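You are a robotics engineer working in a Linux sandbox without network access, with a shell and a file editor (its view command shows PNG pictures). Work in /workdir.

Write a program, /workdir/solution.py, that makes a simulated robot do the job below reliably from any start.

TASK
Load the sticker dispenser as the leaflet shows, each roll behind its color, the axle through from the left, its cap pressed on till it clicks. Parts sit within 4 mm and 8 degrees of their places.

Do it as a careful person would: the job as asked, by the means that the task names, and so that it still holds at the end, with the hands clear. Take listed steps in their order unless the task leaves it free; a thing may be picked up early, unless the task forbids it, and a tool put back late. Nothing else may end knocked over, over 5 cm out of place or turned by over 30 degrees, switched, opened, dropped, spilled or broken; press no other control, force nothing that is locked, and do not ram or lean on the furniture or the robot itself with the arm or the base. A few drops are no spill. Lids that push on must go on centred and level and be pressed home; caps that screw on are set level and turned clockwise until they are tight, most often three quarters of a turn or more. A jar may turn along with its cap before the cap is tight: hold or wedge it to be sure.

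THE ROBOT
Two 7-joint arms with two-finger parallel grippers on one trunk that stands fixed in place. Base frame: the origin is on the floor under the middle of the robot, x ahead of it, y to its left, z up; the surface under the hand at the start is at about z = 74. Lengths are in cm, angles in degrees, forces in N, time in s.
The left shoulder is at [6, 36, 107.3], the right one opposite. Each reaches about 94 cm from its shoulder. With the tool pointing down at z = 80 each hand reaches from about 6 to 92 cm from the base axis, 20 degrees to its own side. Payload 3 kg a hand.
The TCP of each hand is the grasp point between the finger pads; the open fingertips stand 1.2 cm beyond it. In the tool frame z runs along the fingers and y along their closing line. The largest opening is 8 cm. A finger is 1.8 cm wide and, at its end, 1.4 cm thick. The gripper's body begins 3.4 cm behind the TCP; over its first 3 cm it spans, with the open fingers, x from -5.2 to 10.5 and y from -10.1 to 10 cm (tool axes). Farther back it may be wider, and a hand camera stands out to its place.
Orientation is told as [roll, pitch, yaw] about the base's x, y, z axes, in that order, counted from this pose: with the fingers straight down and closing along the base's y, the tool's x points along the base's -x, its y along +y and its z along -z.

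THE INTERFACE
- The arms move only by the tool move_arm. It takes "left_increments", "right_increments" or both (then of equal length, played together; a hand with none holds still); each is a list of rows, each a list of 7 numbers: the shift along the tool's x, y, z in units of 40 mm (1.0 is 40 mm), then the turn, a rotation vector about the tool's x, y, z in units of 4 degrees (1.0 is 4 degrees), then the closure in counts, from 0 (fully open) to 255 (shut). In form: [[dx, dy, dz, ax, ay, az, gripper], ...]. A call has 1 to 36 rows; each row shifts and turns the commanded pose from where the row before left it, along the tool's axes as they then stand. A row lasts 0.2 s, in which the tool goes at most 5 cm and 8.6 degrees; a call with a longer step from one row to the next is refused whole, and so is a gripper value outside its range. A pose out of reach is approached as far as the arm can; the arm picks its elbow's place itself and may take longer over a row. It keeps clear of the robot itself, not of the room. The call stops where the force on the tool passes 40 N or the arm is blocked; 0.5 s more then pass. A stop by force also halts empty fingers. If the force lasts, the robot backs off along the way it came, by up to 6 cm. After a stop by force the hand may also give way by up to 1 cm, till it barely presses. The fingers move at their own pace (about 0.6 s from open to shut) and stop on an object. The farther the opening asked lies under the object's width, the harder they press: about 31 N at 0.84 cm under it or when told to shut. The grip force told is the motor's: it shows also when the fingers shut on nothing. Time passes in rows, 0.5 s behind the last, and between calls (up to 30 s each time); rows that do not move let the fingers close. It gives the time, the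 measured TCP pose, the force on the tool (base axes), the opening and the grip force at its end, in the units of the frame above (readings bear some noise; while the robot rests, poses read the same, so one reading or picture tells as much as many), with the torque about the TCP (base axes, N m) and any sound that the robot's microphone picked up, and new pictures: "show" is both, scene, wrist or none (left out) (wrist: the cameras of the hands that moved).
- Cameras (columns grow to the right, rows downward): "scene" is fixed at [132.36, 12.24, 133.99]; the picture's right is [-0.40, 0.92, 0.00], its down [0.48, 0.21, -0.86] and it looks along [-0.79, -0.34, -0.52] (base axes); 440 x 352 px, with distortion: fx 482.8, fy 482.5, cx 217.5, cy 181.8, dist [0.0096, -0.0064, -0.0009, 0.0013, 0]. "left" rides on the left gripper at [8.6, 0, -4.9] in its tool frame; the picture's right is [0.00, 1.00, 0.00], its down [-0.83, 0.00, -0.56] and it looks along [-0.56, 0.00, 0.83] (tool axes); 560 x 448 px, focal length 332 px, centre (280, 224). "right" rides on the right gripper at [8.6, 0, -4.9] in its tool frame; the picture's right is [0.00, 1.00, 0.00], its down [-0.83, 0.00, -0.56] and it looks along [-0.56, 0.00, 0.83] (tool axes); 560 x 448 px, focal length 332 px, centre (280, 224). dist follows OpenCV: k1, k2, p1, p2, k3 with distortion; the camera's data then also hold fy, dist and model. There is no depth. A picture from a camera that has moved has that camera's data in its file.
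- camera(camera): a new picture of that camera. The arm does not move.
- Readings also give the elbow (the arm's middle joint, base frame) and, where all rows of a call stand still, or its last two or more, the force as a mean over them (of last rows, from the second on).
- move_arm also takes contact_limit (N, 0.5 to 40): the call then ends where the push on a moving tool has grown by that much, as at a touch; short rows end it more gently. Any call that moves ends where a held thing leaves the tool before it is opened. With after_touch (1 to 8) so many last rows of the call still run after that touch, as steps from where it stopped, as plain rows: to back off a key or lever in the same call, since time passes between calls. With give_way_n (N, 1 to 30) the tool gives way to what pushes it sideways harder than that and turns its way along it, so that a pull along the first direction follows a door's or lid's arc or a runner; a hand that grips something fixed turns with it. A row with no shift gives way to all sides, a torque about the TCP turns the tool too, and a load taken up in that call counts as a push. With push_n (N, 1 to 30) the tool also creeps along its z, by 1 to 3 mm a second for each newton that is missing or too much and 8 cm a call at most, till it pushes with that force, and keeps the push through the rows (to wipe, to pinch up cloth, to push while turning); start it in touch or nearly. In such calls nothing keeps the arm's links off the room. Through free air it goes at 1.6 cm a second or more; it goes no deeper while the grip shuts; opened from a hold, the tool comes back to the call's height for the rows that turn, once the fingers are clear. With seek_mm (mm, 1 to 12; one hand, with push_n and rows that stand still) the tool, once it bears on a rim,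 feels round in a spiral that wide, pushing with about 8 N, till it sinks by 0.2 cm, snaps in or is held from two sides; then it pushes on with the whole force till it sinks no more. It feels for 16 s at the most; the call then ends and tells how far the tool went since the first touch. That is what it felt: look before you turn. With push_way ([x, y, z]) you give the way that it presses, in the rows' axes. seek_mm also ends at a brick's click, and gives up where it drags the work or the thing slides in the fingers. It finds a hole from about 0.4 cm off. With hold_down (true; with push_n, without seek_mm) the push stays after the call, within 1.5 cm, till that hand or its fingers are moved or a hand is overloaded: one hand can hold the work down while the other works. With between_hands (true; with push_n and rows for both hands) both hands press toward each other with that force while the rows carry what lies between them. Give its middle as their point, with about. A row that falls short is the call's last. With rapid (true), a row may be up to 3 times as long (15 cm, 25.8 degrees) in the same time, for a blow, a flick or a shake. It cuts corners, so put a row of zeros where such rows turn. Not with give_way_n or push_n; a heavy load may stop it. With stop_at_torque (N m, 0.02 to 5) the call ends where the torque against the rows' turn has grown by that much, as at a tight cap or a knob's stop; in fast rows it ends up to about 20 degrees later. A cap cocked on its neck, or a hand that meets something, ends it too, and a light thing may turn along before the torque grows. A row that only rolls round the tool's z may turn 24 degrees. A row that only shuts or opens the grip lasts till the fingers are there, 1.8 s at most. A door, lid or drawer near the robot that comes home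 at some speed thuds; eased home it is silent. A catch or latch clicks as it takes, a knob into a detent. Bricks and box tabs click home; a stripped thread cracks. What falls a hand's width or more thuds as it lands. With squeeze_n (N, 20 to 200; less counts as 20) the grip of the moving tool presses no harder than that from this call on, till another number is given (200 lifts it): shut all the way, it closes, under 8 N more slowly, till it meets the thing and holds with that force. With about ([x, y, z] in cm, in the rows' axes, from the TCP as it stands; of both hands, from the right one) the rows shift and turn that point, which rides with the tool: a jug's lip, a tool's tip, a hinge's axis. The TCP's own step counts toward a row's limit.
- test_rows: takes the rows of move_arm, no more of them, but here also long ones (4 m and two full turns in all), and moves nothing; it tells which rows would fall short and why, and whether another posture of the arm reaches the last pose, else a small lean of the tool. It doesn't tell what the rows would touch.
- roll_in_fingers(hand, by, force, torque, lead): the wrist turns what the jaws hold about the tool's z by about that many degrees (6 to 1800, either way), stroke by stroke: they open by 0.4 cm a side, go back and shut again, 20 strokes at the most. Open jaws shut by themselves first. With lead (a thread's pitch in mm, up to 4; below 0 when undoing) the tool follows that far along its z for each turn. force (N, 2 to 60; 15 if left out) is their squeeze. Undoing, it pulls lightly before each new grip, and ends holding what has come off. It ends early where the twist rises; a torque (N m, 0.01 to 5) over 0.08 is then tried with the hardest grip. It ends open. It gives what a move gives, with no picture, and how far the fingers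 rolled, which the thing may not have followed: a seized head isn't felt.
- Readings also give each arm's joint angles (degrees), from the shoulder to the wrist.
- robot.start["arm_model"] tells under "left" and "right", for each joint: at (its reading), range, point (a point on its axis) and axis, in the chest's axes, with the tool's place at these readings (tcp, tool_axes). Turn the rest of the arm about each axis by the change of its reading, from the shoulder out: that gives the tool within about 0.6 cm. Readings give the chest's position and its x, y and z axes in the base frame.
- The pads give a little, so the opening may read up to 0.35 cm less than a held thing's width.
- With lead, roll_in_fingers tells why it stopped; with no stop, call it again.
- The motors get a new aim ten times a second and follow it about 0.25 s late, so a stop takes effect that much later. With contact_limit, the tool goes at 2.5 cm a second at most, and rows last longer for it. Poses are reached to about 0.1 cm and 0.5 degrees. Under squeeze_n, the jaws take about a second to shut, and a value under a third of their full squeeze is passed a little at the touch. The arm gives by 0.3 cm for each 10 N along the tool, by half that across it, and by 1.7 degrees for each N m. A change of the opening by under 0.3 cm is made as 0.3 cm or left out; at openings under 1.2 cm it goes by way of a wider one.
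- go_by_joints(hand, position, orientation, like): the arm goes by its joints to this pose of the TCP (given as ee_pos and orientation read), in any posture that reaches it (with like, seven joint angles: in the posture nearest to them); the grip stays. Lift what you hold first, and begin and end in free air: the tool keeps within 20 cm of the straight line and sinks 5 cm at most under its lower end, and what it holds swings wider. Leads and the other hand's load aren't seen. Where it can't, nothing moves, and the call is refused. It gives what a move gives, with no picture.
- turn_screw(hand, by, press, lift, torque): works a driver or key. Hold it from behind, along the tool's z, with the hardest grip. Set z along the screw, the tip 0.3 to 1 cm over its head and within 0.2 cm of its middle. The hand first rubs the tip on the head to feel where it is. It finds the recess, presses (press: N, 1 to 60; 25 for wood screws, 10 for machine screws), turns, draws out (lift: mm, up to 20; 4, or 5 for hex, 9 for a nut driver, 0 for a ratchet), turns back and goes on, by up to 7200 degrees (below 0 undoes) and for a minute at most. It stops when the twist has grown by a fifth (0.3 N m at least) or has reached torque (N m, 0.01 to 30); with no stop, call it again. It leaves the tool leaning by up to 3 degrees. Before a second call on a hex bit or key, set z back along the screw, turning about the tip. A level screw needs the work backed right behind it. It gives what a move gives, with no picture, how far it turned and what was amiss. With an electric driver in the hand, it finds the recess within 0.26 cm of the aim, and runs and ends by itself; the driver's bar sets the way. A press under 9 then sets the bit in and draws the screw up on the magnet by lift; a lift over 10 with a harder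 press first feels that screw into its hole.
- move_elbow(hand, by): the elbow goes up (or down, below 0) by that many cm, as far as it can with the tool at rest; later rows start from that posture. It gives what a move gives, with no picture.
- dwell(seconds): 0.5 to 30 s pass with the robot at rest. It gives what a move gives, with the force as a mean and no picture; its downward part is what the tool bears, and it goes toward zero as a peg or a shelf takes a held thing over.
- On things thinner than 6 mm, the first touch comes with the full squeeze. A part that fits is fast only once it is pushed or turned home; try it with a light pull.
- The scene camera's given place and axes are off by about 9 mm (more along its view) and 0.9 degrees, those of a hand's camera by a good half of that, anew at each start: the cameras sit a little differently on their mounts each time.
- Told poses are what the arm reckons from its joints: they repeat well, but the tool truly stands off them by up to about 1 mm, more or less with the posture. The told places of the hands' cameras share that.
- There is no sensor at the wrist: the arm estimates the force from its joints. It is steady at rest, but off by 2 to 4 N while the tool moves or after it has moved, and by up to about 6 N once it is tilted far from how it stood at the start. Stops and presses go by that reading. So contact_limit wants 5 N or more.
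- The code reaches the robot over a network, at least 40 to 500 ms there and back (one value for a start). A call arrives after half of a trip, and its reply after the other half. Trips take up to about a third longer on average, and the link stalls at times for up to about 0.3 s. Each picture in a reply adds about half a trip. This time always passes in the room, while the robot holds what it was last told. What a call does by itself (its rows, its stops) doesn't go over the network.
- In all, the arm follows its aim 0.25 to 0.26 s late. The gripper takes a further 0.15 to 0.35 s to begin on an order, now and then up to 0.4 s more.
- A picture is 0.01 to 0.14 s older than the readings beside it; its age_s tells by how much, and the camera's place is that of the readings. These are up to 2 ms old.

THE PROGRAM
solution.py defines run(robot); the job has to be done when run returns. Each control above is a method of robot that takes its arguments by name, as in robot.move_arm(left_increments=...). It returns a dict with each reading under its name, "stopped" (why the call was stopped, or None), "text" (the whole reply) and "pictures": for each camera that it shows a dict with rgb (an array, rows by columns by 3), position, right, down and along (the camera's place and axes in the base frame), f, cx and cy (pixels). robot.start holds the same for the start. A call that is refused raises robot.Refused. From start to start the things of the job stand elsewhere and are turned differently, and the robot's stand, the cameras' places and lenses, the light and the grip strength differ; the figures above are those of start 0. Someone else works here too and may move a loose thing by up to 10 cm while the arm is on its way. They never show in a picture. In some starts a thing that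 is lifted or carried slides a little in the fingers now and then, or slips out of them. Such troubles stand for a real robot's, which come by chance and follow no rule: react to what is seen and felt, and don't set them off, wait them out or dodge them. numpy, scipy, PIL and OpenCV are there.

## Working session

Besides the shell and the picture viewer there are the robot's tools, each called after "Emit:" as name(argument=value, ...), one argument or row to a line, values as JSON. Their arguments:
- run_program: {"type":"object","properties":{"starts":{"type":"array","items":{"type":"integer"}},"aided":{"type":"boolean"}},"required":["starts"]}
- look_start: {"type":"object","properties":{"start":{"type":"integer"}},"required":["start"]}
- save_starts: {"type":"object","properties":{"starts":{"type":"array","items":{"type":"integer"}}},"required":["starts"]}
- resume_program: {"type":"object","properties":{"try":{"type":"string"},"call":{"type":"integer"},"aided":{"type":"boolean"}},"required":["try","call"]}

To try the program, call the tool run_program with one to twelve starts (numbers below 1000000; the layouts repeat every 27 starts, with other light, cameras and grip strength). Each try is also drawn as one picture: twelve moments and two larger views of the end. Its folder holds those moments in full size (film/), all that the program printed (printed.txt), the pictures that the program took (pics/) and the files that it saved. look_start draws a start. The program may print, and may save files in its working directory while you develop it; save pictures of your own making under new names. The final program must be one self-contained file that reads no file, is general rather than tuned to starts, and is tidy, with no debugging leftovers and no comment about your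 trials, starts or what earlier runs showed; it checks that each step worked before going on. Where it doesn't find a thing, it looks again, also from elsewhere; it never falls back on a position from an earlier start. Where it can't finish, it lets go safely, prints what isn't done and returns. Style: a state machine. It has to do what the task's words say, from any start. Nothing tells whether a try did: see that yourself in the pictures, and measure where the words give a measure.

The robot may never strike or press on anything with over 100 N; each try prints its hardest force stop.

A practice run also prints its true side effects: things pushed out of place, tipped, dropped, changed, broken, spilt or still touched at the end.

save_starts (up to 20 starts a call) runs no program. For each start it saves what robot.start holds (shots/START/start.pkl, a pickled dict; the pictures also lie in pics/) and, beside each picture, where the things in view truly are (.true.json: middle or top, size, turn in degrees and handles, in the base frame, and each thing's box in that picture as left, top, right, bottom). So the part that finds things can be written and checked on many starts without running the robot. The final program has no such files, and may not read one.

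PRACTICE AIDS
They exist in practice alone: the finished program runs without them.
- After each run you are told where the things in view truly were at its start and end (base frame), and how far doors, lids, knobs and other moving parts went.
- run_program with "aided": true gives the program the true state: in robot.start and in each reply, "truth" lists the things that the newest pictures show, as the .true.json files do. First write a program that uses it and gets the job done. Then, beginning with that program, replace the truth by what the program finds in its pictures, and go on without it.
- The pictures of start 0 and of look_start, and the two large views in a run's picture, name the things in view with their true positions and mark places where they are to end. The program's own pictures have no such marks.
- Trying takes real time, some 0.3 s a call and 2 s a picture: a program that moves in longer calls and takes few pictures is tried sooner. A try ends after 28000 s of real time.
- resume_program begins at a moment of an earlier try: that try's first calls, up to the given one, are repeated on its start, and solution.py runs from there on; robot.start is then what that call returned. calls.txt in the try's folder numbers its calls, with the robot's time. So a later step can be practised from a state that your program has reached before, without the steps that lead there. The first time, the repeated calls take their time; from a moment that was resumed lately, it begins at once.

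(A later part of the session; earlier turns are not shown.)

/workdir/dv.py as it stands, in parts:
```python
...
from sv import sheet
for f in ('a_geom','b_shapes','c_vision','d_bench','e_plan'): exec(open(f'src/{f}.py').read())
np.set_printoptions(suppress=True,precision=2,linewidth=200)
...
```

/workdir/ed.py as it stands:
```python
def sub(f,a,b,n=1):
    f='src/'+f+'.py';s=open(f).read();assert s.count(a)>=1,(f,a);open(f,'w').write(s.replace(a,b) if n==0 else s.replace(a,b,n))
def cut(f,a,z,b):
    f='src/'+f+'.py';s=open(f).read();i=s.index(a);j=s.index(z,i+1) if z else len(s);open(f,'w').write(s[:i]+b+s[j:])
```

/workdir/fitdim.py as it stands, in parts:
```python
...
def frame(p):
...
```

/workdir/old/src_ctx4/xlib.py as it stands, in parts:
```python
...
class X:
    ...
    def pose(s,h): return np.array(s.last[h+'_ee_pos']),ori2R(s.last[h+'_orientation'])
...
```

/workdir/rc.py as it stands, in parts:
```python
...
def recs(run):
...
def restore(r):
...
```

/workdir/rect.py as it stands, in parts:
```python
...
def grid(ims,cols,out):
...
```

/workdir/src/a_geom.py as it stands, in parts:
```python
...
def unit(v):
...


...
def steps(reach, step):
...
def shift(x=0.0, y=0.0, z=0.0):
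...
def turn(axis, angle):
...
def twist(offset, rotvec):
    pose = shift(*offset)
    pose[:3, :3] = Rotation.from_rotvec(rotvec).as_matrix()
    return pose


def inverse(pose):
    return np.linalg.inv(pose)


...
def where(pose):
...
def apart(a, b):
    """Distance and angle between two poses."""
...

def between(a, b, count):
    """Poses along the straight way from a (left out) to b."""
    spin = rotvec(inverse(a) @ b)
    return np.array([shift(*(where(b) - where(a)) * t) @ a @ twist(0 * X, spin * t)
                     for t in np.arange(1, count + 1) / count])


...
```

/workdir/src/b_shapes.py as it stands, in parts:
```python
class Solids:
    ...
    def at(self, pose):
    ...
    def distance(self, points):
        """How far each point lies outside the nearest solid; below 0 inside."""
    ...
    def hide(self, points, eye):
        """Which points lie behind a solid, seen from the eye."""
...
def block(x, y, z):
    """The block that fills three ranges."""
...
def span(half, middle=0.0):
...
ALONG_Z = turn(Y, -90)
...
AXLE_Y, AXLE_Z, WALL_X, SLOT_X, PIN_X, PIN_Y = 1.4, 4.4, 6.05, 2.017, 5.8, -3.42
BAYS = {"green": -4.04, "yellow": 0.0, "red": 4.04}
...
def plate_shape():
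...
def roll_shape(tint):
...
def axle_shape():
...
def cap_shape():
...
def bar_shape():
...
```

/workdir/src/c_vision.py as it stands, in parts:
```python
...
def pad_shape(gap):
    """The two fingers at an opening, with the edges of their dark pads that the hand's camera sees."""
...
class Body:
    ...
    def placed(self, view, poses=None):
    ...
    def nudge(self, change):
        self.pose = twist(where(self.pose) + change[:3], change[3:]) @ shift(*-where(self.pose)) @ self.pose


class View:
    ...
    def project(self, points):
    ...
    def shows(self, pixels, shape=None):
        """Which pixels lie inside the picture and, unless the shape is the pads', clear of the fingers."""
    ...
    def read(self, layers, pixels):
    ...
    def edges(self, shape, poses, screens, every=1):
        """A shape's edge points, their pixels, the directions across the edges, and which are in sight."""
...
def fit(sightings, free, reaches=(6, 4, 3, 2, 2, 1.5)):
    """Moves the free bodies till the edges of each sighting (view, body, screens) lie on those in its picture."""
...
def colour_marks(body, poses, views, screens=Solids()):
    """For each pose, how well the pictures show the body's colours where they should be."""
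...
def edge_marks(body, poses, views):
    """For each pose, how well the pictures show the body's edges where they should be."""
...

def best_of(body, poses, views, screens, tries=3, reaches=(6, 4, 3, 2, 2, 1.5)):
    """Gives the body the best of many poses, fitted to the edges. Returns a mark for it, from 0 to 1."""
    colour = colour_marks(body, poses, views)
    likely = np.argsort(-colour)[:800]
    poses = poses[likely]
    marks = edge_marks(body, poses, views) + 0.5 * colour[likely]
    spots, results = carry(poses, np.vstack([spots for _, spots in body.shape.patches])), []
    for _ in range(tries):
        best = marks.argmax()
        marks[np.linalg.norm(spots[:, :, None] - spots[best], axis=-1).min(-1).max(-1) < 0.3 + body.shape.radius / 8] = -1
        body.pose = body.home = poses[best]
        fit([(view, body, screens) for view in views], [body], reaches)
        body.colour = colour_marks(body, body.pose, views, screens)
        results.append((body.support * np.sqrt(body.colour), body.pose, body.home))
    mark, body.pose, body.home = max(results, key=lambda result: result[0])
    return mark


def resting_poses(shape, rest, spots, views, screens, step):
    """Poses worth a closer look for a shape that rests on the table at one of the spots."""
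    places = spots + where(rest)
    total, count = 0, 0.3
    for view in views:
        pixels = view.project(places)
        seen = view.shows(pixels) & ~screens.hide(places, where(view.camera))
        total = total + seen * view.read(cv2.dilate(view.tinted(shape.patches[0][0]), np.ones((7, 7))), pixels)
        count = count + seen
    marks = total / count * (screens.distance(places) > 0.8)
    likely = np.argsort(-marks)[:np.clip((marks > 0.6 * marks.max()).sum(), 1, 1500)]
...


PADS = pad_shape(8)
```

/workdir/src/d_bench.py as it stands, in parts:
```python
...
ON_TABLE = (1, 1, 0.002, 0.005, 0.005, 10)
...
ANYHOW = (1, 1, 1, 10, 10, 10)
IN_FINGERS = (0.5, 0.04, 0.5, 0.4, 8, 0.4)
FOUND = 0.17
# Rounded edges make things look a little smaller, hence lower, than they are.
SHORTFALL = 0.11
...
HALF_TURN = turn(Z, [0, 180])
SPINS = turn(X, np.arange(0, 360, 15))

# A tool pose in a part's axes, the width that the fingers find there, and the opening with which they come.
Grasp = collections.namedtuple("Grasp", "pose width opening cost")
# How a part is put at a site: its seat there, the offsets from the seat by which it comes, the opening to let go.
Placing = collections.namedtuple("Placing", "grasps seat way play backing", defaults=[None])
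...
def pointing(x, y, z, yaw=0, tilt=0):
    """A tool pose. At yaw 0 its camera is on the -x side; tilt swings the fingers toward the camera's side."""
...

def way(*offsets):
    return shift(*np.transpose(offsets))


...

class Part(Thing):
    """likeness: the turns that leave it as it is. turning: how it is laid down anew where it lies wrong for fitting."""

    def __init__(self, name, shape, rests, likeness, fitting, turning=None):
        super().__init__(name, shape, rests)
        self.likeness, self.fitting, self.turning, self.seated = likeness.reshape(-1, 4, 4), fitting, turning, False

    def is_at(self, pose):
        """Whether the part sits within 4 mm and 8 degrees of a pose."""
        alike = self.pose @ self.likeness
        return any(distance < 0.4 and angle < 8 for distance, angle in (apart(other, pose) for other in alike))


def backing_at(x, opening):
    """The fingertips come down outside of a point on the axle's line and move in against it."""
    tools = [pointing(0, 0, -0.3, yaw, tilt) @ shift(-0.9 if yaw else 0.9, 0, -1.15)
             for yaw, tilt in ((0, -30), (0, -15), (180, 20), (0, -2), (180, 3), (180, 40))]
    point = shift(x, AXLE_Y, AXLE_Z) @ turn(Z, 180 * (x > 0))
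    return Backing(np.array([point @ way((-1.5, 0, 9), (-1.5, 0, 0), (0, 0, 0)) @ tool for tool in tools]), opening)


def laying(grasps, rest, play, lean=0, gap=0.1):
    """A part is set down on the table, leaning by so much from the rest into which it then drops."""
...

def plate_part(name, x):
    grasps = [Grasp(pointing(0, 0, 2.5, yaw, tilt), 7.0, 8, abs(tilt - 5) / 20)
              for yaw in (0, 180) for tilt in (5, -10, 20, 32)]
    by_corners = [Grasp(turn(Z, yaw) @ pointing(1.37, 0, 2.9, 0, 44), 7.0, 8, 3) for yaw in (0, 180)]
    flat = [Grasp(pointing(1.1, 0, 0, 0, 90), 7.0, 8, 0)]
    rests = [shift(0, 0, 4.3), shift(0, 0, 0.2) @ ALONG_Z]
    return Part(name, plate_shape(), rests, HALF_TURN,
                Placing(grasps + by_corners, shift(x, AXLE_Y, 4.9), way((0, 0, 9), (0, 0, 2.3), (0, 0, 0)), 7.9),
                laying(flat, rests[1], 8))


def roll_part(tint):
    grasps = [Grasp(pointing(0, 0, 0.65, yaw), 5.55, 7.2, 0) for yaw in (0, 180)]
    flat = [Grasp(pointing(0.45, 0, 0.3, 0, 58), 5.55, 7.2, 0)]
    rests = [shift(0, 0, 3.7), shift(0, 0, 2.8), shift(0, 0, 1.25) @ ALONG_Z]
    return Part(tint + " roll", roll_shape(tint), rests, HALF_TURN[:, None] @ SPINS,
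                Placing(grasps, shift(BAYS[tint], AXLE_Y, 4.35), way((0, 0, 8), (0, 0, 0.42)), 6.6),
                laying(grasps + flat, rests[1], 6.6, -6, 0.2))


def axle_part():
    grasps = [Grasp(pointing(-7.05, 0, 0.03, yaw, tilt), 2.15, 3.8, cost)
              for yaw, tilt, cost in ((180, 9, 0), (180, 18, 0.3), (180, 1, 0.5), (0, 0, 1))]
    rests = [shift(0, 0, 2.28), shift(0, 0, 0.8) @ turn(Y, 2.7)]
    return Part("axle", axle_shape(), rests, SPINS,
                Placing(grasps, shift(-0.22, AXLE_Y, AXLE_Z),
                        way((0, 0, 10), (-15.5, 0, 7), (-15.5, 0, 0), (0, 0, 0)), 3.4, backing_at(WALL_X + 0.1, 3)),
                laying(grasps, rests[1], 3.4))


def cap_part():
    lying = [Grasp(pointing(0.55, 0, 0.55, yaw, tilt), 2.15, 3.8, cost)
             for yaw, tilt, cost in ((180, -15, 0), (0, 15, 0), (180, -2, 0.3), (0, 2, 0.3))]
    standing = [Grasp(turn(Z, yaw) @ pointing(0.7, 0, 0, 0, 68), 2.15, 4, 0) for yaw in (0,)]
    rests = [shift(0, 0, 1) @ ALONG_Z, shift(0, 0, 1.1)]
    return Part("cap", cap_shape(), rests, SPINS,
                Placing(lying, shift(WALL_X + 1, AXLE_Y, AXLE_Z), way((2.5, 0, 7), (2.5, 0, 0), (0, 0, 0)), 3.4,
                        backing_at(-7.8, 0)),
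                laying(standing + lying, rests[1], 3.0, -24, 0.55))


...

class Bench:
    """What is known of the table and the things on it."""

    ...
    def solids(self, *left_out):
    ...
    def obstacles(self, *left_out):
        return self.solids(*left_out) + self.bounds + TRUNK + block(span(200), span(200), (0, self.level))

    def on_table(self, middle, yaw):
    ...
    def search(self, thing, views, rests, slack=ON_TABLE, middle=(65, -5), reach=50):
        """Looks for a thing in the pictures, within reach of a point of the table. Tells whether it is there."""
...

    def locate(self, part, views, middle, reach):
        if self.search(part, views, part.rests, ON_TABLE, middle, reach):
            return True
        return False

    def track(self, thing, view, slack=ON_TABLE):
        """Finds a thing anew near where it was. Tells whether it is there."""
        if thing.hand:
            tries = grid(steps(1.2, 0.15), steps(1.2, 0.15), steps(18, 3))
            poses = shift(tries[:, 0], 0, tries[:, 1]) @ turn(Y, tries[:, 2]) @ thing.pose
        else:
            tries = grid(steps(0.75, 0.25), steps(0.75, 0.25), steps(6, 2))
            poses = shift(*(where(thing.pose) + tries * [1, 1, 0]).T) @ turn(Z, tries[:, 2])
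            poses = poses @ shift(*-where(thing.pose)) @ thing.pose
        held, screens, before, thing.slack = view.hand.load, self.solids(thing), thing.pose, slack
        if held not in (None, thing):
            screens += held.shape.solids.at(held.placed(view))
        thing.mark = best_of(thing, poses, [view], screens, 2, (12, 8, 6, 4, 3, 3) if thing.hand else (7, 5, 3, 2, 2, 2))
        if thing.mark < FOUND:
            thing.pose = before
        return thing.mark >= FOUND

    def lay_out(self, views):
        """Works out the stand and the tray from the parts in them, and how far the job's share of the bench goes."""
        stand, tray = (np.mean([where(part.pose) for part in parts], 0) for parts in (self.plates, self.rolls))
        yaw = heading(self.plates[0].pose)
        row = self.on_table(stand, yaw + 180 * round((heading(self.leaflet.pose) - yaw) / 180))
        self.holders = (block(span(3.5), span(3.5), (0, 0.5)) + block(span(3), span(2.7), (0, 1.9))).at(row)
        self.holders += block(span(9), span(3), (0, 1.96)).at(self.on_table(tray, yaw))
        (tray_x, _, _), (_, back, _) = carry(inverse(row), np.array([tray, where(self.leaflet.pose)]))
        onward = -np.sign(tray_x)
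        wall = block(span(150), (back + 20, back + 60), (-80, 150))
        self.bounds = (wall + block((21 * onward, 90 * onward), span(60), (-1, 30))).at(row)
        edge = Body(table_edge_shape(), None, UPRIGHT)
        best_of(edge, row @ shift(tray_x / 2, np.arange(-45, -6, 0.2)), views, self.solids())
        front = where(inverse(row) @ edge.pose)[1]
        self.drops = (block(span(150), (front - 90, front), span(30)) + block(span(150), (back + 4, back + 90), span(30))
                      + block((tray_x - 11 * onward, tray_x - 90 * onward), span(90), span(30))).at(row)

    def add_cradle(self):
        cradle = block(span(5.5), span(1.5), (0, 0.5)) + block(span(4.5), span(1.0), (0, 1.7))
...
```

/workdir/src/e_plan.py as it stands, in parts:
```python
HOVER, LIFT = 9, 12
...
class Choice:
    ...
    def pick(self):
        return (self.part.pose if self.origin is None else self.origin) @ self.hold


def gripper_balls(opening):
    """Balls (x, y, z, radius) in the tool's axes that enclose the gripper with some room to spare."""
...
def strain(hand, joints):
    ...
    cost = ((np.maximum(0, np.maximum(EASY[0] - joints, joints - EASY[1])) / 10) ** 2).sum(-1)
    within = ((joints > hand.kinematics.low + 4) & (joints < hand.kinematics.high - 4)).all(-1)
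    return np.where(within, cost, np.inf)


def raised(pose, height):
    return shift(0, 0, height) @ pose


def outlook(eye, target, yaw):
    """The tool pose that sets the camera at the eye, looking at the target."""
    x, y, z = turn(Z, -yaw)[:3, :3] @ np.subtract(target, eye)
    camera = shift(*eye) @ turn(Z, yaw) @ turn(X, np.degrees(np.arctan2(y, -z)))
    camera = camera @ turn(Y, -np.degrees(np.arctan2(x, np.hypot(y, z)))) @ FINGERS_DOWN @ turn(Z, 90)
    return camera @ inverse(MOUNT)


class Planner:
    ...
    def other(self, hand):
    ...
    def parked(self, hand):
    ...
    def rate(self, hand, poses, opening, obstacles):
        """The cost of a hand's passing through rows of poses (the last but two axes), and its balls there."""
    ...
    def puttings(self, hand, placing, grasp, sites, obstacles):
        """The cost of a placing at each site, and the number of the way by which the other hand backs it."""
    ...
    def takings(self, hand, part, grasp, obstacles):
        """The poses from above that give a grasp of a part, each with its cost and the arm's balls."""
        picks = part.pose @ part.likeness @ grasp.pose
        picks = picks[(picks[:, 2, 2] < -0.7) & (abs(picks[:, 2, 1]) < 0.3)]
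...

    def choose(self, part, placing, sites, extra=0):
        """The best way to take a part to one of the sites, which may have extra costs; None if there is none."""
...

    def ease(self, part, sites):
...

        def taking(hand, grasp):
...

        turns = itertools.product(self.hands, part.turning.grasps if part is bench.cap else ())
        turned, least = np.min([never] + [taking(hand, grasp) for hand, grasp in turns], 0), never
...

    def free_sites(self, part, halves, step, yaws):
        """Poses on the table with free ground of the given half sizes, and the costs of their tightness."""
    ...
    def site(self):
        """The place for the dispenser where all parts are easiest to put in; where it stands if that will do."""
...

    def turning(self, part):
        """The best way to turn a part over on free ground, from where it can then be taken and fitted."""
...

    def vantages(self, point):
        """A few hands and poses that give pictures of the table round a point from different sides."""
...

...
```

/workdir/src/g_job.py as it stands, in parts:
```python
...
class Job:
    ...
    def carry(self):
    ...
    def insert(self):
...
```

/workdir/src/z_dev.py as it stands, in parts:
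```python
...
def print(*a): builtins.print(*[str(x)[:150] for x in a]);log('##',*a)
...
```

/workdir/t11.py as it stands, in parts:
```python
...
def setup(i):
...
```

```bash
cd /workdir && cp -r src old/src_ctx5 && ls runs/020_start133 | head -5; cat > t19.py <<'E'
from rc import *
for r in recs('020')+recs('019'):
    if r['name']!='cap' or r['result'] is None: continue
    try: B,t,V=restore(r)
    except Exception as e: continue
    if t.hand: continue
    t.pose=r['result'];o=[]
    for v in V:
        for end in (0,180):
            face=t.pose@turn(Z,end)@shift(-1)
            eye=unit(where(inverse(face)@v.camera))
            if -eye[0]<.2: continue
            pts=where(face@SPINS[:,None]@shift(0,[.2,.8]));px=v.project(pts)
            if not (v.shows(px)&~B.solids(t).hide(pts,where(v.camera))).all(): continue
            b=np.median(v.read(v.colours,px)[...,2],0);o.append('%s c%.2f %.2f'%('B' if end==0 else 'c',-eye[0],b[0]-b[1]))
    print(r['id'],r['state'][:4],'%.2f'%t.pose[2,0],o)
E
OMP_NUM_THREADS=1 python t19.py
```

```text
calls.txt
film
film.png
log.txt
p10.png
020_104:38 appr 1.00 ['c c0.74 -0.02']
020_104:41 veri 0.00 []
020_104:42 appr 0.00 ['B c0.33 -0.91']
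020_104:47 veri -0.00 []
020_107:38 appr 1.00 ['c c0.72 -0.01']
020_107:41 veri 0.00 []
020_107:42 appr 0.00 ['B c0.32 -1.40']
020_107:43 sear 0.00 ['B c0.51 -1.41', 'B c0.56 -1.40', 'B c0.22 -0.43']
020_107:44 appr -0.00 ['c c0.51 0.03']
020_107:50 sear 0.00 ['B c0.37 -1.11', 'B c0.40 -1.27']
020_107:51 appr 0.00 ['B c0.32 -1.45']
020_107:56 veri -0.00 []
020_113:38 appr 1.00 ['c c0.69 -0.00']
020_113:41 veri -0.00 []
020_113:42 appr -0.00 ['B c0.44 -1.53']
020_113:44 sear -0.00 ['B c0.38 -0.20', 'B c0.36 -0.37', 'c c0.43 -0.64']
020_113:45 sear 0.00 ['B c0.40 -0.10', 'B c0.39 -0.07', 'c c0.40 -0.92']
020_113:46 sear -0.00 ['B c0.40 -0.15', 'B c0.39 -0.09', 'c c0.40 -0.80']
020_113:47 sear -0.00 ['B c0.41 -0.29', 'B c0.38 -0.19', 'c c0.41 -0.76']
020_113:48 sear -0.00 ['B c0.41 -0.20', 'B c0.37 -0.27', 'c c0.41 -0.57']
020_113:49 sear -0.00 ['B c0.41 -0.40', 'B c0.37 -0.34', 'c c0.41 -0.63']
020_113:50 sear -0.00 ['B c0.41 -0.15', 'B c0.38 -0.18', 'c c0.40 -0.91']
020_125:38 appr 1.00 ['c c0.69 -0.01']
020_125:41 veri -0.00 []
020_125:42 appr -0.00 ['c c0.60 0.00']
020_125:47 veri 0.00 ['c c0.58 -0.01']
020_130:38 appr 1.00 ['c c0.70 -0.01']
020_130:41 veri 0.00 []
020_130:42 appr 0.00 ['c c0.52 -0.02']
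020_130:47 veri -0.00 ['c c0.50 0.01']
020_131:41 appr 1.00 ['c c0.73 -0.01']
020_131:44 veri -0.00 []
020_131:45 appr -0.00 ['B c0.30 -1.00']
020_131:50 veri -0.00 []
020_132:40 appr 1.00 ['c c0.73 -0.00']
020_132:43 veri 0.00 []
020_132:44 appr -0.00 ['B c0.35 -1.75']
020_132:49 veri -0.00 []
020_133:41 appr 1.00 ['c c0.71 -0.01']
020_133:43 sear 1.00 ['c c0.90 -2.14', 'c c0.88 -2.13', 'c c0.86 -2.15', 'c c0.85 -1.77']
020_133:44 appr 1.00 ['c c0.71 -1.31']
020_133:47 veri 0.00 []
020_133:48 appr -0.00 ['c c0.62 -1.10']
020_133:54 sear 0.00 ['B c0.39 -0.03', 'B c0.39 -0.01']
020_133:55 appr -0.00 ['c c0.62 -0.91']
020_133:61 sear -0.00 ['B c0.38 0.00', 'B c0.40 0.03']
020_133:62 appr 0.00 ['c c0.61 -0.80']
020_133:68 sear -0.00 ['B c0.37 0.04', 'B c0.38 0.05']
020_133:69 appr -0.00 ['c c0.51 -0.63']
```

```bash
cd /workdir && cat > /tmp/e1.py <<'E'
import sys;sys.path.insert(0,'/workdir')
from ed import *
# geometry: twist takes stacks
sub('a_geom','''    pose = shift(*offset)
    pose[:3, :3] = Rotation''','''    pose = shift(*np.transpose(offset))
    pose[..., :3, :3] = Rotation''')
sub('a_geom','''def inverse(pose):''','''def raised(pose, height):
    return shift(0, 0, height) @ pose


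def attitude(pose):
    return shift(*-where(pose)) @ pose


def inverse(pose):''')
sub('a_geom','''def between(a, b, count):''','''def within(a, b, distance, angle):
    return max(np.divide(apart(a, b), (distance, angle))) < 1


def between(a, b, count):''')
sub('e_plan','''def raised(pose, height):
    return shift(0, 0, height) @ pose


''','')
sub('e_plan','''    within = ((joints > hand.kinematics.low + 4) & (joints < hand.kinematics.high - 4)).all(-1)
    return np.where(within, cost, np.inf)''','''    allowed = ((joints > hand.kinematics.low + 4) & (joints < hand.kinematics.high - 4)).all(-1)
    return np.where(allowed, cost, np.inf)''')
sub('c_vision','@ shift(*-where(self.pose)) @ self.pose','@ attitude(self.pose)')
cut('c_vision','def best_of(','def resting_poses','''def ranked(body, poses, views):
    """The likeliest of many poses, the best first."""
    colour = colour_marks(body, poses, views)
    likely = np.argsort(-colour)[:800]
    return poses[likely[np.argsort(-edge_marks(body, poses[likely], views) - 0.5 * colour[likely])]]


def best_of(body, poses, views, screens, tries=3, reaches=(6, 4, 3, 2, 2, 1.5)):
    """Gives the body the best of many poses, fitted to the edges. Returns a mark for it, from 0 to 1."""
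    poses, results = ranked(body, poses, views), []
    while len(poses) and len(results) < tries:
        body.pose = body.home = poses[0]
        fit([(view, body, screens) for view in views], [body], reaches)
        results.append((body.support * np.sqrt(colour_marks(body, body.pose, views, screens)), body.pose, body.home))
        spots = carry(poses, np.vstack([spots for _, spots in body.shape.patches]))
        unlike = np.linalg.norm(spots[:, :, None] - spots[0], axis=-1).min(-1).max(-1)
        poses = poses[unlike > 0.3 + body.shape.radius / 8]
    mark, body.pose, body.home = max(results, key=lambda result: result[0])
    return mark


''')
cut('d_bench','# A tool pose in a part','# How a part is put','''# A tool pose in a part's axes, the width that the fingers find there, the opening with which they come,
# and the offsets from that pose which they make good as they close.
Grasp = collections.namedtuple("Grasp", "pose width opening cost offsets", defaults=[0, shift([0])])
''')
cut('d_bench','class Part(Thing)','def backing_at','''class Part(Thing):
    """A thing to be put in its place.

    likeness: the turns that leave it as it is. fitting: how it is put in.
    turnings: how it is laid down anew where it lies wrong for that, the last step first.
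    holds: further grasps, good only for getting it out to free ground.
    doubt: the distance and angle by which a picture of it in the fingers may deceive; None if it tells nothing.
    """

    def __init__(self, name, shape, rests, likeness, fitting, turnings=(), holds=(), doubt=None):
        super().__init__(name, shape, rests)
        self.likeness, self.fitting, self.turnings = likeness.reshape(-1, 4, 4), fitting, turnings
        self.holds, self.doubt, self.seated = holds, doubt, False

    def is_at(self, poses):
        return any(within(alike, pose, 0.6, 8) for alike in self.pose @ self.likeness for pose in poses)


''')
cut('d_bench','def plate_part','class Bench','''def plate_part(name, x):
    upright = [Grasp(pointing(0, 0, 2.5, yaw, tilt), 7.0, 8, abs(tilt - 5) / 20)
               for yaw in (0, 180) for tilt in (5, -10, 20, 32)]
    flat = [Grasp(turn(Z, 180 * (x < 0)) @ pointing(fingertips(90 - tilt) - 0.2, 0, 2.7, 0, tilt), 7.0, 8, cost)
            for tilt, cost in ((90, 3), (70, 3.5))]
    holds = [Grasp(turn(X, spin) @ turn(Y, tilt) @ pointing(0, 0, out), width, 8, width - 7)
             for spin, width in ((0, 7), (90, 7.4), (180, 7), (270, 7.4))
             for tilt, out in ((0, 2.5), (25, 2.2), (50, 1.3), (70, 1.1), (90, 1))]
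    holds += [Grasp(turn(X, spin) @ pointing(0, 0, 3.3, 90), 0.4, 2.5, 1) for spin in range(0, 360, 30)]
    return Part(name, plate_shape(), [shift(0, 0, 4.3), shift(0, 0, 0.2) @ ALONG_Z], HALF_TURN,
                Placing(upright + flat, shift(x, AXLE_Y, 4.9), way((0, 0, 9), (0, 0, 2.3), (0, 0, 0)), 7.9),
                holds=holds, doubt=(0.5, 6))


def roll_part(tint):
    on_edge = [Grasp(pointing(0, 0, 0.65, yaw), 5.55, 7.2, 0, shift(0, 0, [0, 0.25])) for yaw in (0, 180)]
    flat = [Grasp(pointing(0.75, 0, 0, 0, 65), 5.55, 7.2)]
    holds = [Grasp(turn(Y, tilt) @ pointing(0, 0, 0.7), 5.55, 6.6) for tilt in range(0, 181, 18)]
    holds += [Grasp(pointing(0, 0, 2.4, 90), 2.5, 3.6, 0.5)]
    rests = [shift(0, 0, 3.7), shift(0, 0, 2.8), shift(0, 0, 1.25) @ ALONG_Z]
    return Part(tint + " roll", roll_shape(tint), rests, HALF_TURN[:, None] @ SPINS,
                Placing(on_edge, shift(BAYS[tint], AXLE_Y, 4.35), way((0, 0, 8), (0, 0, 0.42)), 6.6),
                [laying(flat, rests[1], 6.8, -8, 0.3)], holds, (0.6, 20))


def axle_part():
    by_head = [Grasp(pointing(-7.05, 0, 0.03, yaw, tilt), 2.15, 3.8, cost, shift(0, 0, [0, 0.35]))
               for yaw, tilt, cost in ((180, 9, 0), (180, 18, 0.3), (180, 1, 0.5), (0, 0, 1))]
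    holds = [Grasp(pointing(x, 0, 0.6, yaw, tilt), 1.0, 2.8, abs(x + 2) / 8)
             for x in (-4.5, -2, 1, 4) for yaw in (0, 180) for tilt in (0, -25, 25, 50)]
    return Part("axle", axle_shape(), [shift(0, 0, 2.28), shift(0, 0, 0.8) @ turn(Y, 2.7)], SPINS,
                Placing(by_head, shift(-0.22, AXLE_Y, AXLE_Z),
                        way((0, 0, 10), (-15.5, 0, 7), (-15.5, 0, 0), (0, 0, 0)), 3.4, backing_at(WALL_X + 0.1, 3)),
                holds=holds)


def cap_part():
    lying = [Grasp(pointing(0.55, 0, 0.55, yaw, tilt), 2.15, 3.8, cost)
             for yaw, tilt, cost in ((180, -15, 0), (0, 15, 0), (180, -2, 0.3), (0, 2, 0.3))]
    holds = [Grasp(turn(Z, yaw) @ turn(Y, tilt) @ pointing(0, 0, 0.7), 2.15, 3.2, 0, turn(Z, [0, -25, 25]))
             for yaw in (0, 180) for tilt in range(-90, 91, 30)]
    holds += [Grasp(pointing(0, 0, 0.9, yaw), 2.0, 3.2, 0.3) for yaw in (-90, 90)]
    rests = [shift(0, 0, 1) @ ALONG_Z, shift(0, 0, 1.1)]
    return Part("cap", cap_shape(), rests, SPINS,
                Placing(lying, shift(WALL_X + 1, AXLE_Y, AXLE_Z), way((2.5, 0, 7), (2.5, 0, 0), (0, 0, 0)), 3.4,
                        backing_at(-7.8, 0)),
                [laying([Grasp(end @ pointing(0.7, 0, 0, 0, 68), 2.15, 4)], rests[1] @ end, 3, -24, 0.55)
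                 for end in HALF_TURN], holds)


def bar_part():
    """A bar that lies with its holes to the sides is stood on end, and from there taken by its other faces."""
    lying = [Grasp(turn(Z, yaw) @ pointing(x, 0, 1.25, 0, tilt), 1.35, 3.4, cost)
             for yaw in (0, 180) for x, tilt, cost in ((0, 0, 0), (4, 10, 1), (4, 22, 1.2))]
    holds = [Grasp(turn(X, spin) @ pointing(x, 0, 0.9, 0, tilt), 1.35, 3, abs(x) / 8)
             for spin in (0, 90) for x in steps(5, 2.5) for tilt in (0, -25, 25, 50)]
    rests = [shift(0, 0, 0.7), shift(0, 0, 6.6) @ ALONG_Z]
    return Part("guide bar", bar_shape(), rests, HALF_TURN[:, None] @ turn(X, [0, 180]),
                Placing(lying, shift(0, PIN_Y, 3.3), way((0, 0, 8), (0, 0, 2.1), (0, 0, 1.2)), 1.75),
                [laying([Grasp(turn(X, spin) @ pointing(4.8, 0, 0.85, 180, -20), 1.35, 4)], rest, 4)
                 for spin, rest in zip((0, 90), rests)], holds, (0.2, 2.5))


''')
sub('d_bench','''def way(*offsets):''','''def fingertips(tilt):
    """How far the fingertips reach below the TCP."""
    return 1.21 * np.cos(np.radians(tilt)) + 0.9 * abs(np.sin(np.radians(tilt)))


def way(*offsets):''')
sub('d_bench','(0, self.level))','(0, self.level - 0.15))')
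sub('d_bench','FOUND = 0.17\n','FOUND, SURE = 0.17, 0.25\n')
cut('d_bench','    def locate(','    def lay_out','''    def locate(self, part, views, middle, reach):
        if self.search(part, views, part.rests, ON_TABLE, middle, reach):
            self.tell_sides(part, views)
            return True
        return False

    def tell_sides(self, part, views):
        if part is self.cap and np.less(*(bore_shown(part.pose @ end, views, self.solids(part)) for end in HALF_TURN)):
            part.pose = part.pose @ turn(Z, 180)

    def refit(self, thing, poses, view, slack, reaches=(7, 5, 3, 2, 2, 2)):
        """Gives a thing the best of some poses, if the picture shows it at one of them. Tells whether it does."""
        held, screens, before, thing.slack = view.hand.load, self.solids(thing), thing.pose, slack
        if held not in (None, thing):
            screens += held.shape.solids.at(held.placed(view))
        thing.mark = best_of(thing, poses, [view], screens, 2, reaches)
        if thing.mark < FOUND:
            thing.pose = before
        return thing.mark >= FOUND

    def track(self, thing, view):
        """Finds a thing anew near where it was. Tells whether it is there."""
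        tries = grid(steps(0.75, 0.25), steps(0.75, 0.25), steps(6, 2) * max(1, 4 / thing.shape.radius))
        poses = shift(*(where(thing.pose) + tries * [1, 1, 0]).T) @ turn(Z, tries[:, 2]) @ attitude(thing.pose)
        return self.refit(thing, poses, view, ON_TABLE)

    def has_slid(self, part, view):
        """Whether a part plainly lies otherwise in the fingers than was thought; if so, it gets its new pose."""
        if not part.doubt:
            return False
        tries, before = grid(steps(1.2, 0.15), steps(1.2, 0.15), steps(18, 3)), part.pose
        poses = shift(tries[:, 0], 0, tries[:, 1]) @ turn(Y, tries[:, 2]) @ before
        self.refit(part, poses, view, IN_FINGERS, (12, 8, 6, 4, 3, 3))
        if part.mark < SURE or within(part.pose, before, *part.doubt):
            part.pose = before
        return part.pose is not before

    def sits(self, part, view):
        """Whether the picture shows a part in its place."""
        seat = self.frame.pose @ part.fitting.seat
        return self.refit(part, seat @ shift(steps(0.4, 0.2)), view, IN_PLACE) and part.is_at([seat])

    def way_in(self, part):
        """The poses through which a part passes on the last stretch to its place."""
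        return self.frame.pose @ between(part.fitting.way[-2], shift(), 40) @ part.fitting.seat

''')
sub('d_bench','IN_FINGERS = ','IN_PLACE = (0.2, 0.2, 0.15, 1, 1, 1)\nIN_FINGERS = ')
sub('d_bench','''        self.holders += block(span(9), span(3), (0, 1.96)).at(self.on_table(tray, yaw))
''','''        for side in self.on_table(tray, yaw) @ HALF_TURN:
            self.holders += block(span(9), (0, 3.1), (-2, 0)).at(side @ shift(0, 0, 0.47) @ turn(X, 30))
''')
sub('c_vision','''PADS = pad_shape(8)''','''def bore_shown(pose, views, screens):
    """How plainly the pictures show a dark hole in the cap's -x end; below 0 where they show that there is none."""
    spots, total = where(pose @ turn(X, np.arange(0, 360, 30))[:, None] @ shift(-1, [0.2, 0.8])), 0
    for view in views:
        pixels, facing = view.project(spots), -unit(where(inverse(pose) @ view.camera))[0]
        if facing > 0.3 and (view.shows(pixels) & ~screens.hide(spots, where(view.camera))).all():
            middle, rim = np.median(view.read(view.colours, pixels)[..., 2], 0)
            total += rim - middle - 0.3
    return total


PADS = pad_shape(8)''')
# planner
sub('e_plan','''        return (self.part.pose if self.origin is None else self.origin) @ self.hold''','''        return self.part.pose @ self.hold''')
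cut('e_plan','        picks = part.pose @ part.likeness @ grasp.pose','    def choose','''        picks = part.pose @ part.likeness[:, None] @ grasp.offsets @ grasp.pose
        offsets, picks = np.nonzero(from_above(picks))[1], picks[from_above(picks)]
        costs, middles, radii = self.rate(hand, raised(picks[:, None], [0, LIFT / 4, LIFT]), grasp.opening,
                                          obstacles + self.parked(self.other(hand)))
        costs += 10 * abs(picks[:, 2, 1]) + (offsets > 0)
        return [(picks[k], costs[k], middles[k, 0], radii) for k in np.flatnonzero(np.isfinite(costs))]

''')
sub('e_plan','''def outlook(''','''def from_above(tools):
    return (tools[..., 2, 2] < -0.3) & (abs(tools[..., 2, 1]) < 0.4)


def outlook(''')
sub('e_plan','part.turning.grasps if part is bench.cap','part.turnings[0].grasps if part is bench.cap')
cut('e_plan','    def turning(','    def vantages','''    def laying_down(self, part, placing, sequels):
        """The best way to lay a part down on free ground, where one of the sequels (hand, grasp, cost) can take it."""
        obstacles = self.bench.obstacles(part)
        if not any(self.takings(hand, part, grasp, obstacles) for hand in self.hands for grasp in placing.grasps):
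            return None
        sites, costs = self.free_sites(part, carry(placing.seat, part.shape.points).max(0)[:2] + (1.5, 2.4), 3, 30)
        costs += np.linalg.norm(where(sites) - where(part.pose), axis=1) / 30
        near = np.argsort(costs)[:900]
        sites, costs, then = sites[near], costs[near], np.full(len(near), 50.0)
        for hand, grasp, cost in sequels:
            picks = placing.seat @ part.likeness @ grasp.pose
            picks = picks[from_above(picks) & (abs(picks[:, 2, 1]) < 0.14)]
            for pick in picks[::1 + len(picks) // 6]:
                then = np.minimum(then, cost + self.rate(hand, raised((sites @ pick)[:, None], [0, LIFT]),
                                                         grasp.opening + 1.5, obstacles)[0])
        return self.choose(part, placing, sites, costs + then)

    def as_it_lies(self, part):
        """A placing that takes a part by its easiest hold and sets it down in the same attitude; None if there is none."""
        obstacles = self.bench.obstacles(part)
        takings = [(cost + grasp.cost, pick, grasp) for hand in self.hands for grasp in part.holds
                   for pick, cost, _, _ in self.takings(hand, part, grasp, obstacles)]
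        if not takings:
            return None
        _, pick, grasp = min(takings, key=lambda taking: taking[0])
        seat, balls = attitude(pick @ inverse(grasp.pose)), gripper_balls(grasp.opening)
        lowest = min(carry(seat, part.shape.points)[:, 2].min(),
                     (carry(seat @ grasp.pose, balls[:, :3])[:, 2] - balls[:, 3]).min())
        return laying([grasp], raised(seat, -lowest), grasp.opening)

    def turning(self, part):
        """The best way to lay down a part that cannot be fitted from where and how it lies."""
        bench, sequels = self.bench, []
        for hand, grasp in itertools.product(self.hands, part.fitting.grasps):
            costs, _ = self.puttings(hand, part.fitting, grasp, bench.frame.pose[None],
                                     bench.obstacles(part, *bench.dispenser))
            sequels += [(hand, grasp, cost) for cost in costs[np.isfinite(costs)]]
        for placing in part.turnings:
            choice = self.laying_down(part, placing, sequels)
            if choice:
                return choice
            sequels += [(hand, grasp, 10) for hand in self.hands for grasp in placing.grasps]
        placing = self.as_it_lies(part)
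        return placing and self.laying_down(part, placing, sequels)

''')
E
python /tmp/e1.py && cat > t20.py <<'E'
from t11 import *
# random resting poses for each part: how many steps till it can be fitted
rng=np.random.default_rng(int(sys.argv[1]))
for i in map(int,sys.argv[3:]):
    B,PL=setup(i);s=PL.site();B.frame.pose=s;out=[]
    for p in B.parts:
        if any(w in p.name for w in sys.argv[2].split(',')):
            rests={'plate':p.rests[1:],'roll':p.rests[1:],'axle':p.rests[1:],'cap':[*p.rests,p.rests[0]@turn(Z,180)],'bar':[p.rests[0]@turn(X,90)]}[p.name.split()[-1]]
            p0=p.pose
            for rest in rests:
                while 1:
                    t=rng.random();q=where(p0)*t+where(s)*(1-t)+rng.normal(size=3)*4
                    pose=B.on_table(q,rng.random()*360)@rest
                    if (B.solids(p)+B.drops+B.bounds).distance(carry(pose,p.shape.edges(X+Y)[0])).min()>0.1: break
                p.pose=pose;o=p.name[:1]+p.name[-3:]+':';t0=time.time()
                for k in range(4):
                    c=PL.choose(p,p.fitting,s[None])
                    if c: o+='F%s%d'%(c.hand.side[0],[g is c.grasp for g in p.fitting.grasps].index(True));break
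                    c=PL.turning(p)
                    if not c: o+='NONE';break
                    o+=('T%d'%[c.placing is t for t in p.turnings].index(True) if any(c.placing is t for t in p.turnings) else 'm')+c.hand.side[0]+'>';p.pose=c.site@c.placing.seat
                out.append(o+'(%.0f)'%(time.time()-t0))
        p.seated=True
    print(i,*out,flush=True)
E
export OMP_NUM_THREADS=1; timeout 550 python t20.py 1 plate,green,axle,cap,bar 100 101 102 103 104 105 > /tmp/o1 2>&1 & timeout 550 python t20.py 2 plate,green,axle,cap,bar 107 110 113 117 121 125 > /tmp/o2 2>&1; wait; cat /tmp/o1 /tmp/o2
```

```text
100 late:mr>Fl9(1) rate:mr>Fl8(1) goll:Fl1(0) goll:T0r>Fl1(0) axle:ml>Fr1(1) ccap:T0r>Fl0(0) ccap:mr>Fl0(1) ccap:T1r>Fl0(1) gbar:T1l>Fl5(1)
101 late:ml>Fr9(1) rate:mr>Fr8(1) goll:Fl1(0) goll:ml>T0r>Fr0(1) axle:mr>Fr1(1) ccap:T0r>Fl2(0) ccap:mr>Fl2(1) ccap:T1r>Fl2(1) gbar:NONE(1)
102 late:NONE(0) rate:NONE(0) goll:Fr0(0) goll:ml>T0r>Fl0(1) axle:NONE(0) ccap:T0l>Fr1(1) ccap:mr>Fr1(1) ccap:T1l>Fr1(1) gbar:T1r>Fr2(1)
103 late:NONE(0) rate:Fr8(0) goll:Fl1(0) goll:T0r>Fl1(0) axle:mr>Fr1(1) ccap:T0r>Fl2(0) ccap:mr>Fl2(1) ccap:T1r>Fl2(0) gbar:T1r>Fr2(1)
104 late:mr>mr>mr>mr>(2) rate:mr>mr>mr>mr>(2) goll:Fl1(0) goll:T0l>Fl0(0) axle:Fl1(0) ccap:T0l>Fr1(1) ccap:NONE(0) ccap:T1l>Fr1(1) gbar:T1r>Fl5(1)
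105 late:NONE(0) rate:mr>Fr9(1) goll:Fl0(0) goll:T0l>Fl0(0) axle:NONE(0) ccap:T0l>Fr1(1) ccap:mr>Fr1(1) ccap:NONE(0) gbar:mr>T1r>Fl5(2)
107 late:Fl8(0) rate:NONE(1) goll:mr>Fl0(0) goll:T0l>Fl0(0) axle:mr>Fl3(1) ccap:ml>T0l>Fr1(1) ccap:Fr0(0) ccap:T1r>Fr1(1) gbar:T1r>Fr2(1)
110 late:mr>mr>mr>mr>(2) rate:mr>Fr9(1) goll:NONE(0) goll:T0r>Fl0(0) axle:ml>Fl0(1) ccap:T0l>Fr1(1) ccap:Fr1(0) ccap:T1l>Fr1(1) gbar:T1l>Fl5(1)
113 late:NONE(0) rate:mr>Fr9(1) goll:ml>Fr0(1) goll:NONE(0) axle:ml>Fr3(1) ccap:T0r>Fl3(1) ccap:Fl3(0) ccap:T1r>Fl2(1) gbar:mr>T1r>Fl5(2)
117 late:Fr8(0) rate:Fr9(0) goll:ml>Fr0(1) goll:ml>T0r>Fr1(1) axle:Fr3(0) ccap:ml>T0l>Fl2(2) ccap:Fl1(0) ccap:mr>T1l>Fl1(2) gbar:ml>T1r>Fl5(2)
121 late:mr>mr>mr>mr>(3) rate:mr>Fr9(1) goll:Fl0(0) goll:mr>T0l>Fl0(1) axle:mr>ml>Fl1(1) ccap:T0l>Fr0(1) ccap:mr>Fr0(1) ccap:T1l>Fr0(1) gbar:T1r>Fl5(1)
125 late:Fr8(0) rate:NONE(1) goll:ml>Fr1(1) goll:T0r>Fr1(0) axle:ml>Fl3(1) ccap:T0r>Fr0(0) ccap:Fr1(0) ccap:T1l>Fr0(1) gbar:T1l>Fl2(1)
```

```bash
cd /workdir && cat > /tmp/e2.py <<'E'
import sys;sys.path.insert(0,'/workdir')
from ed import *
cut('d_bench','    flat = [Grasp(turn(Z, 180 * (x < 0))','    holds = [Grasp(turn(X, spin) @ turn(Y','''    outward, inward = HALF_TURN[::int(np.sign(x))]
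    flat = [Grasp(side @ pointing(fingertips(90 - abs(tilt)) - 0.2, 0, 2.7, yaw, tilt), 7.0, 8, cost)
            for side, yaw, tilt, cost in ((outward, 0, 90, 3), (outward, 0, 70, 3.5),
                                          (outward, 180, -46, 5), (inward, 180, -46, 5))]
''')
E
python /tmp/e2.py;export OMP_NUM_THREADS=1; timeout 550 python t20.py 1 plate $(seq 100 113) > /tmp/o1 2>&1 & timeout 550 python t20.py 2 plate $(seq 114 126) > /tmp/o2 2>&1; wait; cat /tmp/o1 /tmp/o2
```

```text
100 late:mr>Fl9(1) rate:mr>Fl8(1)
101 late:ml>Fr9(1) rate:mr>Fr8(1)
102 late:mr>mr>Fr11(1) rate:mr>Fr10(1)
103 late:NONE(1) rate:Fr8(0)
104 late:NONE(1) rate:mr>Fr10(1)
105 late:mr>Fr11(1) rate:mr>Fr9(1)
106 late:NONE(1) rate:mr>Fl8(1)
107 late:NONE(1) rate:Fl11(0)
108 late:mr>Fl11(1) rate:Fr8(0)
109 late:NONE(1) rate:NONE(1)
110 late:NONE(1) rate:mr>Fr9(1)
111 late:mr>Fr9(1) rate:mr>Fr10(1)
112 late:ml>Fr9(1) rate:Fr8(0)
113 late:mr>Fr9(1) rate:Fl9(0)
114 late:NONE(1) rate:mr>Fr8(1)
115 late:mr>Fr11(1) rate:mr>Fr9(1)
116 late:mr>mr>mr>mr>(3) rate:mr>Fr10(1)
117 late:Fr8(0) rate:mr>Fl9(1)
118 late:NONE(1) rate:mr>mr>mr>mr>(2)
119 late:NONE(1) rate:NONE(1)
120 late:Fl11(0) rate:Fr9(0)
121 late:NONE(1) rate:mr>Fr10(1)
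122 late:mr>Fr11(1) rate:mr>Fr10(1)
123 late:NONE(1) rate:mr>Fr9(1)
124 late:mr>Fr11(1) rate:NONE(1)
125 late:Fl10(0) rate:NONE(1)
126 late:mr>Fl8(1) rate:Fr9(0)
```

```bash
cd /workdir && grep -h -i -E "click|thud|snap" runs/020*/log.txt | cut -c1-200 | head -20; sed -n '/^BACK_UP/,$p' runs/020_start104/log.txt | sed -n '/PLANNED cap/,$p' | grep -A32 BACK_UP | cut -c1-130 | head -44
```

```text
  259 mo l 471.7 [49.72, -14.38, 78.77] F [-18.5, 5.7, 2.0] g 0.0   snap
  259 mo r 471.7 [65.6, -18.68, 79.04] F [15.1, -2.6, -3.8] g 2.05   snap
## Setback in PRESS: the cap does not click
## Setback in PRESS: the cap does not click
  355 mo l 599.8 [61.58, 14.25, 78.59] F [-0.9, 19.8, -3.2] g 0.0   snap
  355 mo r 599.8 [61.43, -2.55, 78.92] F [-4.7, -23.3, 2.3] g 2.08   snap
  237 go l 371.4 [49.34, -9.31, 87.6] F [1.5, 1.1, 0.3] g 0.0 [46, 28, 1, 110, -2, 41, -62] stopped (left hand): the held thing left the tool thud
  251 mo l 376.2 [42.97, 2.28, 79.12] F [-10.5, 18.5, 5.3] g 0.0   snap
  251 mo r 376.2 [51.01, -11.88, 79.02] F [7.1, -13.6, 1.8] g 2.05   snap
  251 mo l 429.6 [34.67, 0.83, 79.05] F [2.1, 15.7, 4.9] g 2.11   snap
  251 mo r 429.6 [38.91, -15.36, 78.64] F [3.9, -22.2, 1.5] g 0.0   snap
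  274 mo l 410.9 [49.96, -14.53, 78.74] F [-18.3, 4.5, 1.4] g 0.0   snap
  274 mo r 410.9 [65.92, -18.69, 79.09] F [12.0, -2.5, -3.6] g 2.08   snap
  264 mo l 387.4 [43.82, -20.35, 78.66] F [-21.1, 7.0, -1.2] g 0.0   snap
  264 mo r 387.4 [59.87, -24.54, 79.04] F [19.4, -5.7, -5.1] g 2.08   snap
  235 go r 389.7 [58.29, -1.71, 86.78] F [0.6, -1.1, 1.7] g 0.0 [31, 35, 0, 97, 8, 62, -156] stopped (right hand): the held thing left the tool thud
## Setback in PRESS: the cap does not click
## Setback in PRESS: the cap does not click
## Setback in PRESS: the cap does not click
## Setback in PRESS: the cap does not click
BACK_UP
  246 mo r 447.2 [68.02, -19.26, 85.86] F [-1.2, -1.1, -2.4] g 2.05   
  247 mo l 449.1 [42.04, 30.02, 129.98] F [0.3, 1.8, 2.2] g 0.0   
  248 go l 452.0 [48.3, -13.74, 87.93] F [0.1, 1.0, 1.7] g 0.0 [50, 28, 1, 113, -19, 28, 51]  
  250 mo l 457.9 [48.25, -13.79, 78.95] F [0.0, 1.4, 1.5] g 0.0   
  251 mo l 459.4 [49.72, -14.15, 78.97] F [-0.5, 0.6, 1.2] g 0.0   
INSERT
  252 mo r 463.3 [68.08, -19.28, 78.88] F [-0.9, -1.9, -1.7] g 2.05   
  253 mo r 465.1 [65.9, -18.63, 78.9] F [-1.2, -1.4, -1.4] g 2.05   
PRESS
  254 mo l 466.2 [49.74, -14.19, 78.95] F [-2.1, 1.8, 1.5] g 0.0   
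  254 mo r 466.2 [65.83, -18.62, 78.91] F [0.9, -1.4, -1.0] g 2.05   
  255 mo l 467.3 [49.75, -14.24, 78.92] F [-5.8, 2.6, 1.5] g 0.0   
  255 mo r 467.3 [65.8, -18.65, 78.99] F [4.3, -3.1, -0.9] g 2.05   
  256 mo l 468.4 [49.74, -14.29, 78.92] F [-7.3, 3.2, 0.7] g 0.0   
  256 mo r 468.4 [65.78, -18.69, 79.01] F [7.1, -3.6, -0.1] g 2.05   
  257 mo l 469.5 [49.77, -14.2, 78.84] F [-11.0, 2.7, 0.4] g 0.0   
  257 mo r 469.5 [65.71, -18.68, 79.02] F [9.7, -4.0, -1.8] g 2.05   
  258 mo l 470.6 [49.77, -14.27, 78.79] F [-13.4, 4.2, 0.6] g 0.0   
  258 mo r 470.6 [65.7, -18.67, 79.04] F [12.7, -5.3, -2.8] g 2.05   
  259 mo l 471.7 [49.72, -14.38, 78.77] F [-18.5, 5.7, 2.0] g 0.0   snap
  259 mo r 471.7 [65.6, -18.68, 79.04] F [15.1, -2.6, -3.8] g 2.05   snap
  260 mo l 472.7 [49.69, -14.22, 78.88] F [-8.5, 2.6, 0.7] g 0.0   
  260 mo r 472.7 [65.58, -18.62, 78.99] F [7.1, -2.8, -2.2] g 2.05   
RELEASE
  261 mo r 474.2 [65.37, -18.46, 78.87] F [2.0, -1.4, -3.0] g 3.36   
  262 mo l 475.5 [48.35, -13.82, 78.98] F [-1.3, 0.5, 0.4] g 0.0   
  263 mo l 477.6 [48.28, -13.72, 87.97] F [0.2, 1.3, 1.0] g 0.0   
  264 go l 480.5 [41.95, 30.02, 130.03] F [0.0, -0.1, 1.4] g 0.0 [9, -32, 0, 116, 0, 96, 9]  
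  266 mo r 484.0 [65.32, -18.5, 87.83] F [0.8, -0.1, -3.4] g 3.36   
VERIFY
  267 mo r 485.1 [65.33, -18.5, 87.87] F [0.7, 0.0, -3.2] g 3.36   
  268 mo r 487.0 [65.32, -18.5, 87.87] F [0.7, -0.1, -3.1] g 8.0   
```

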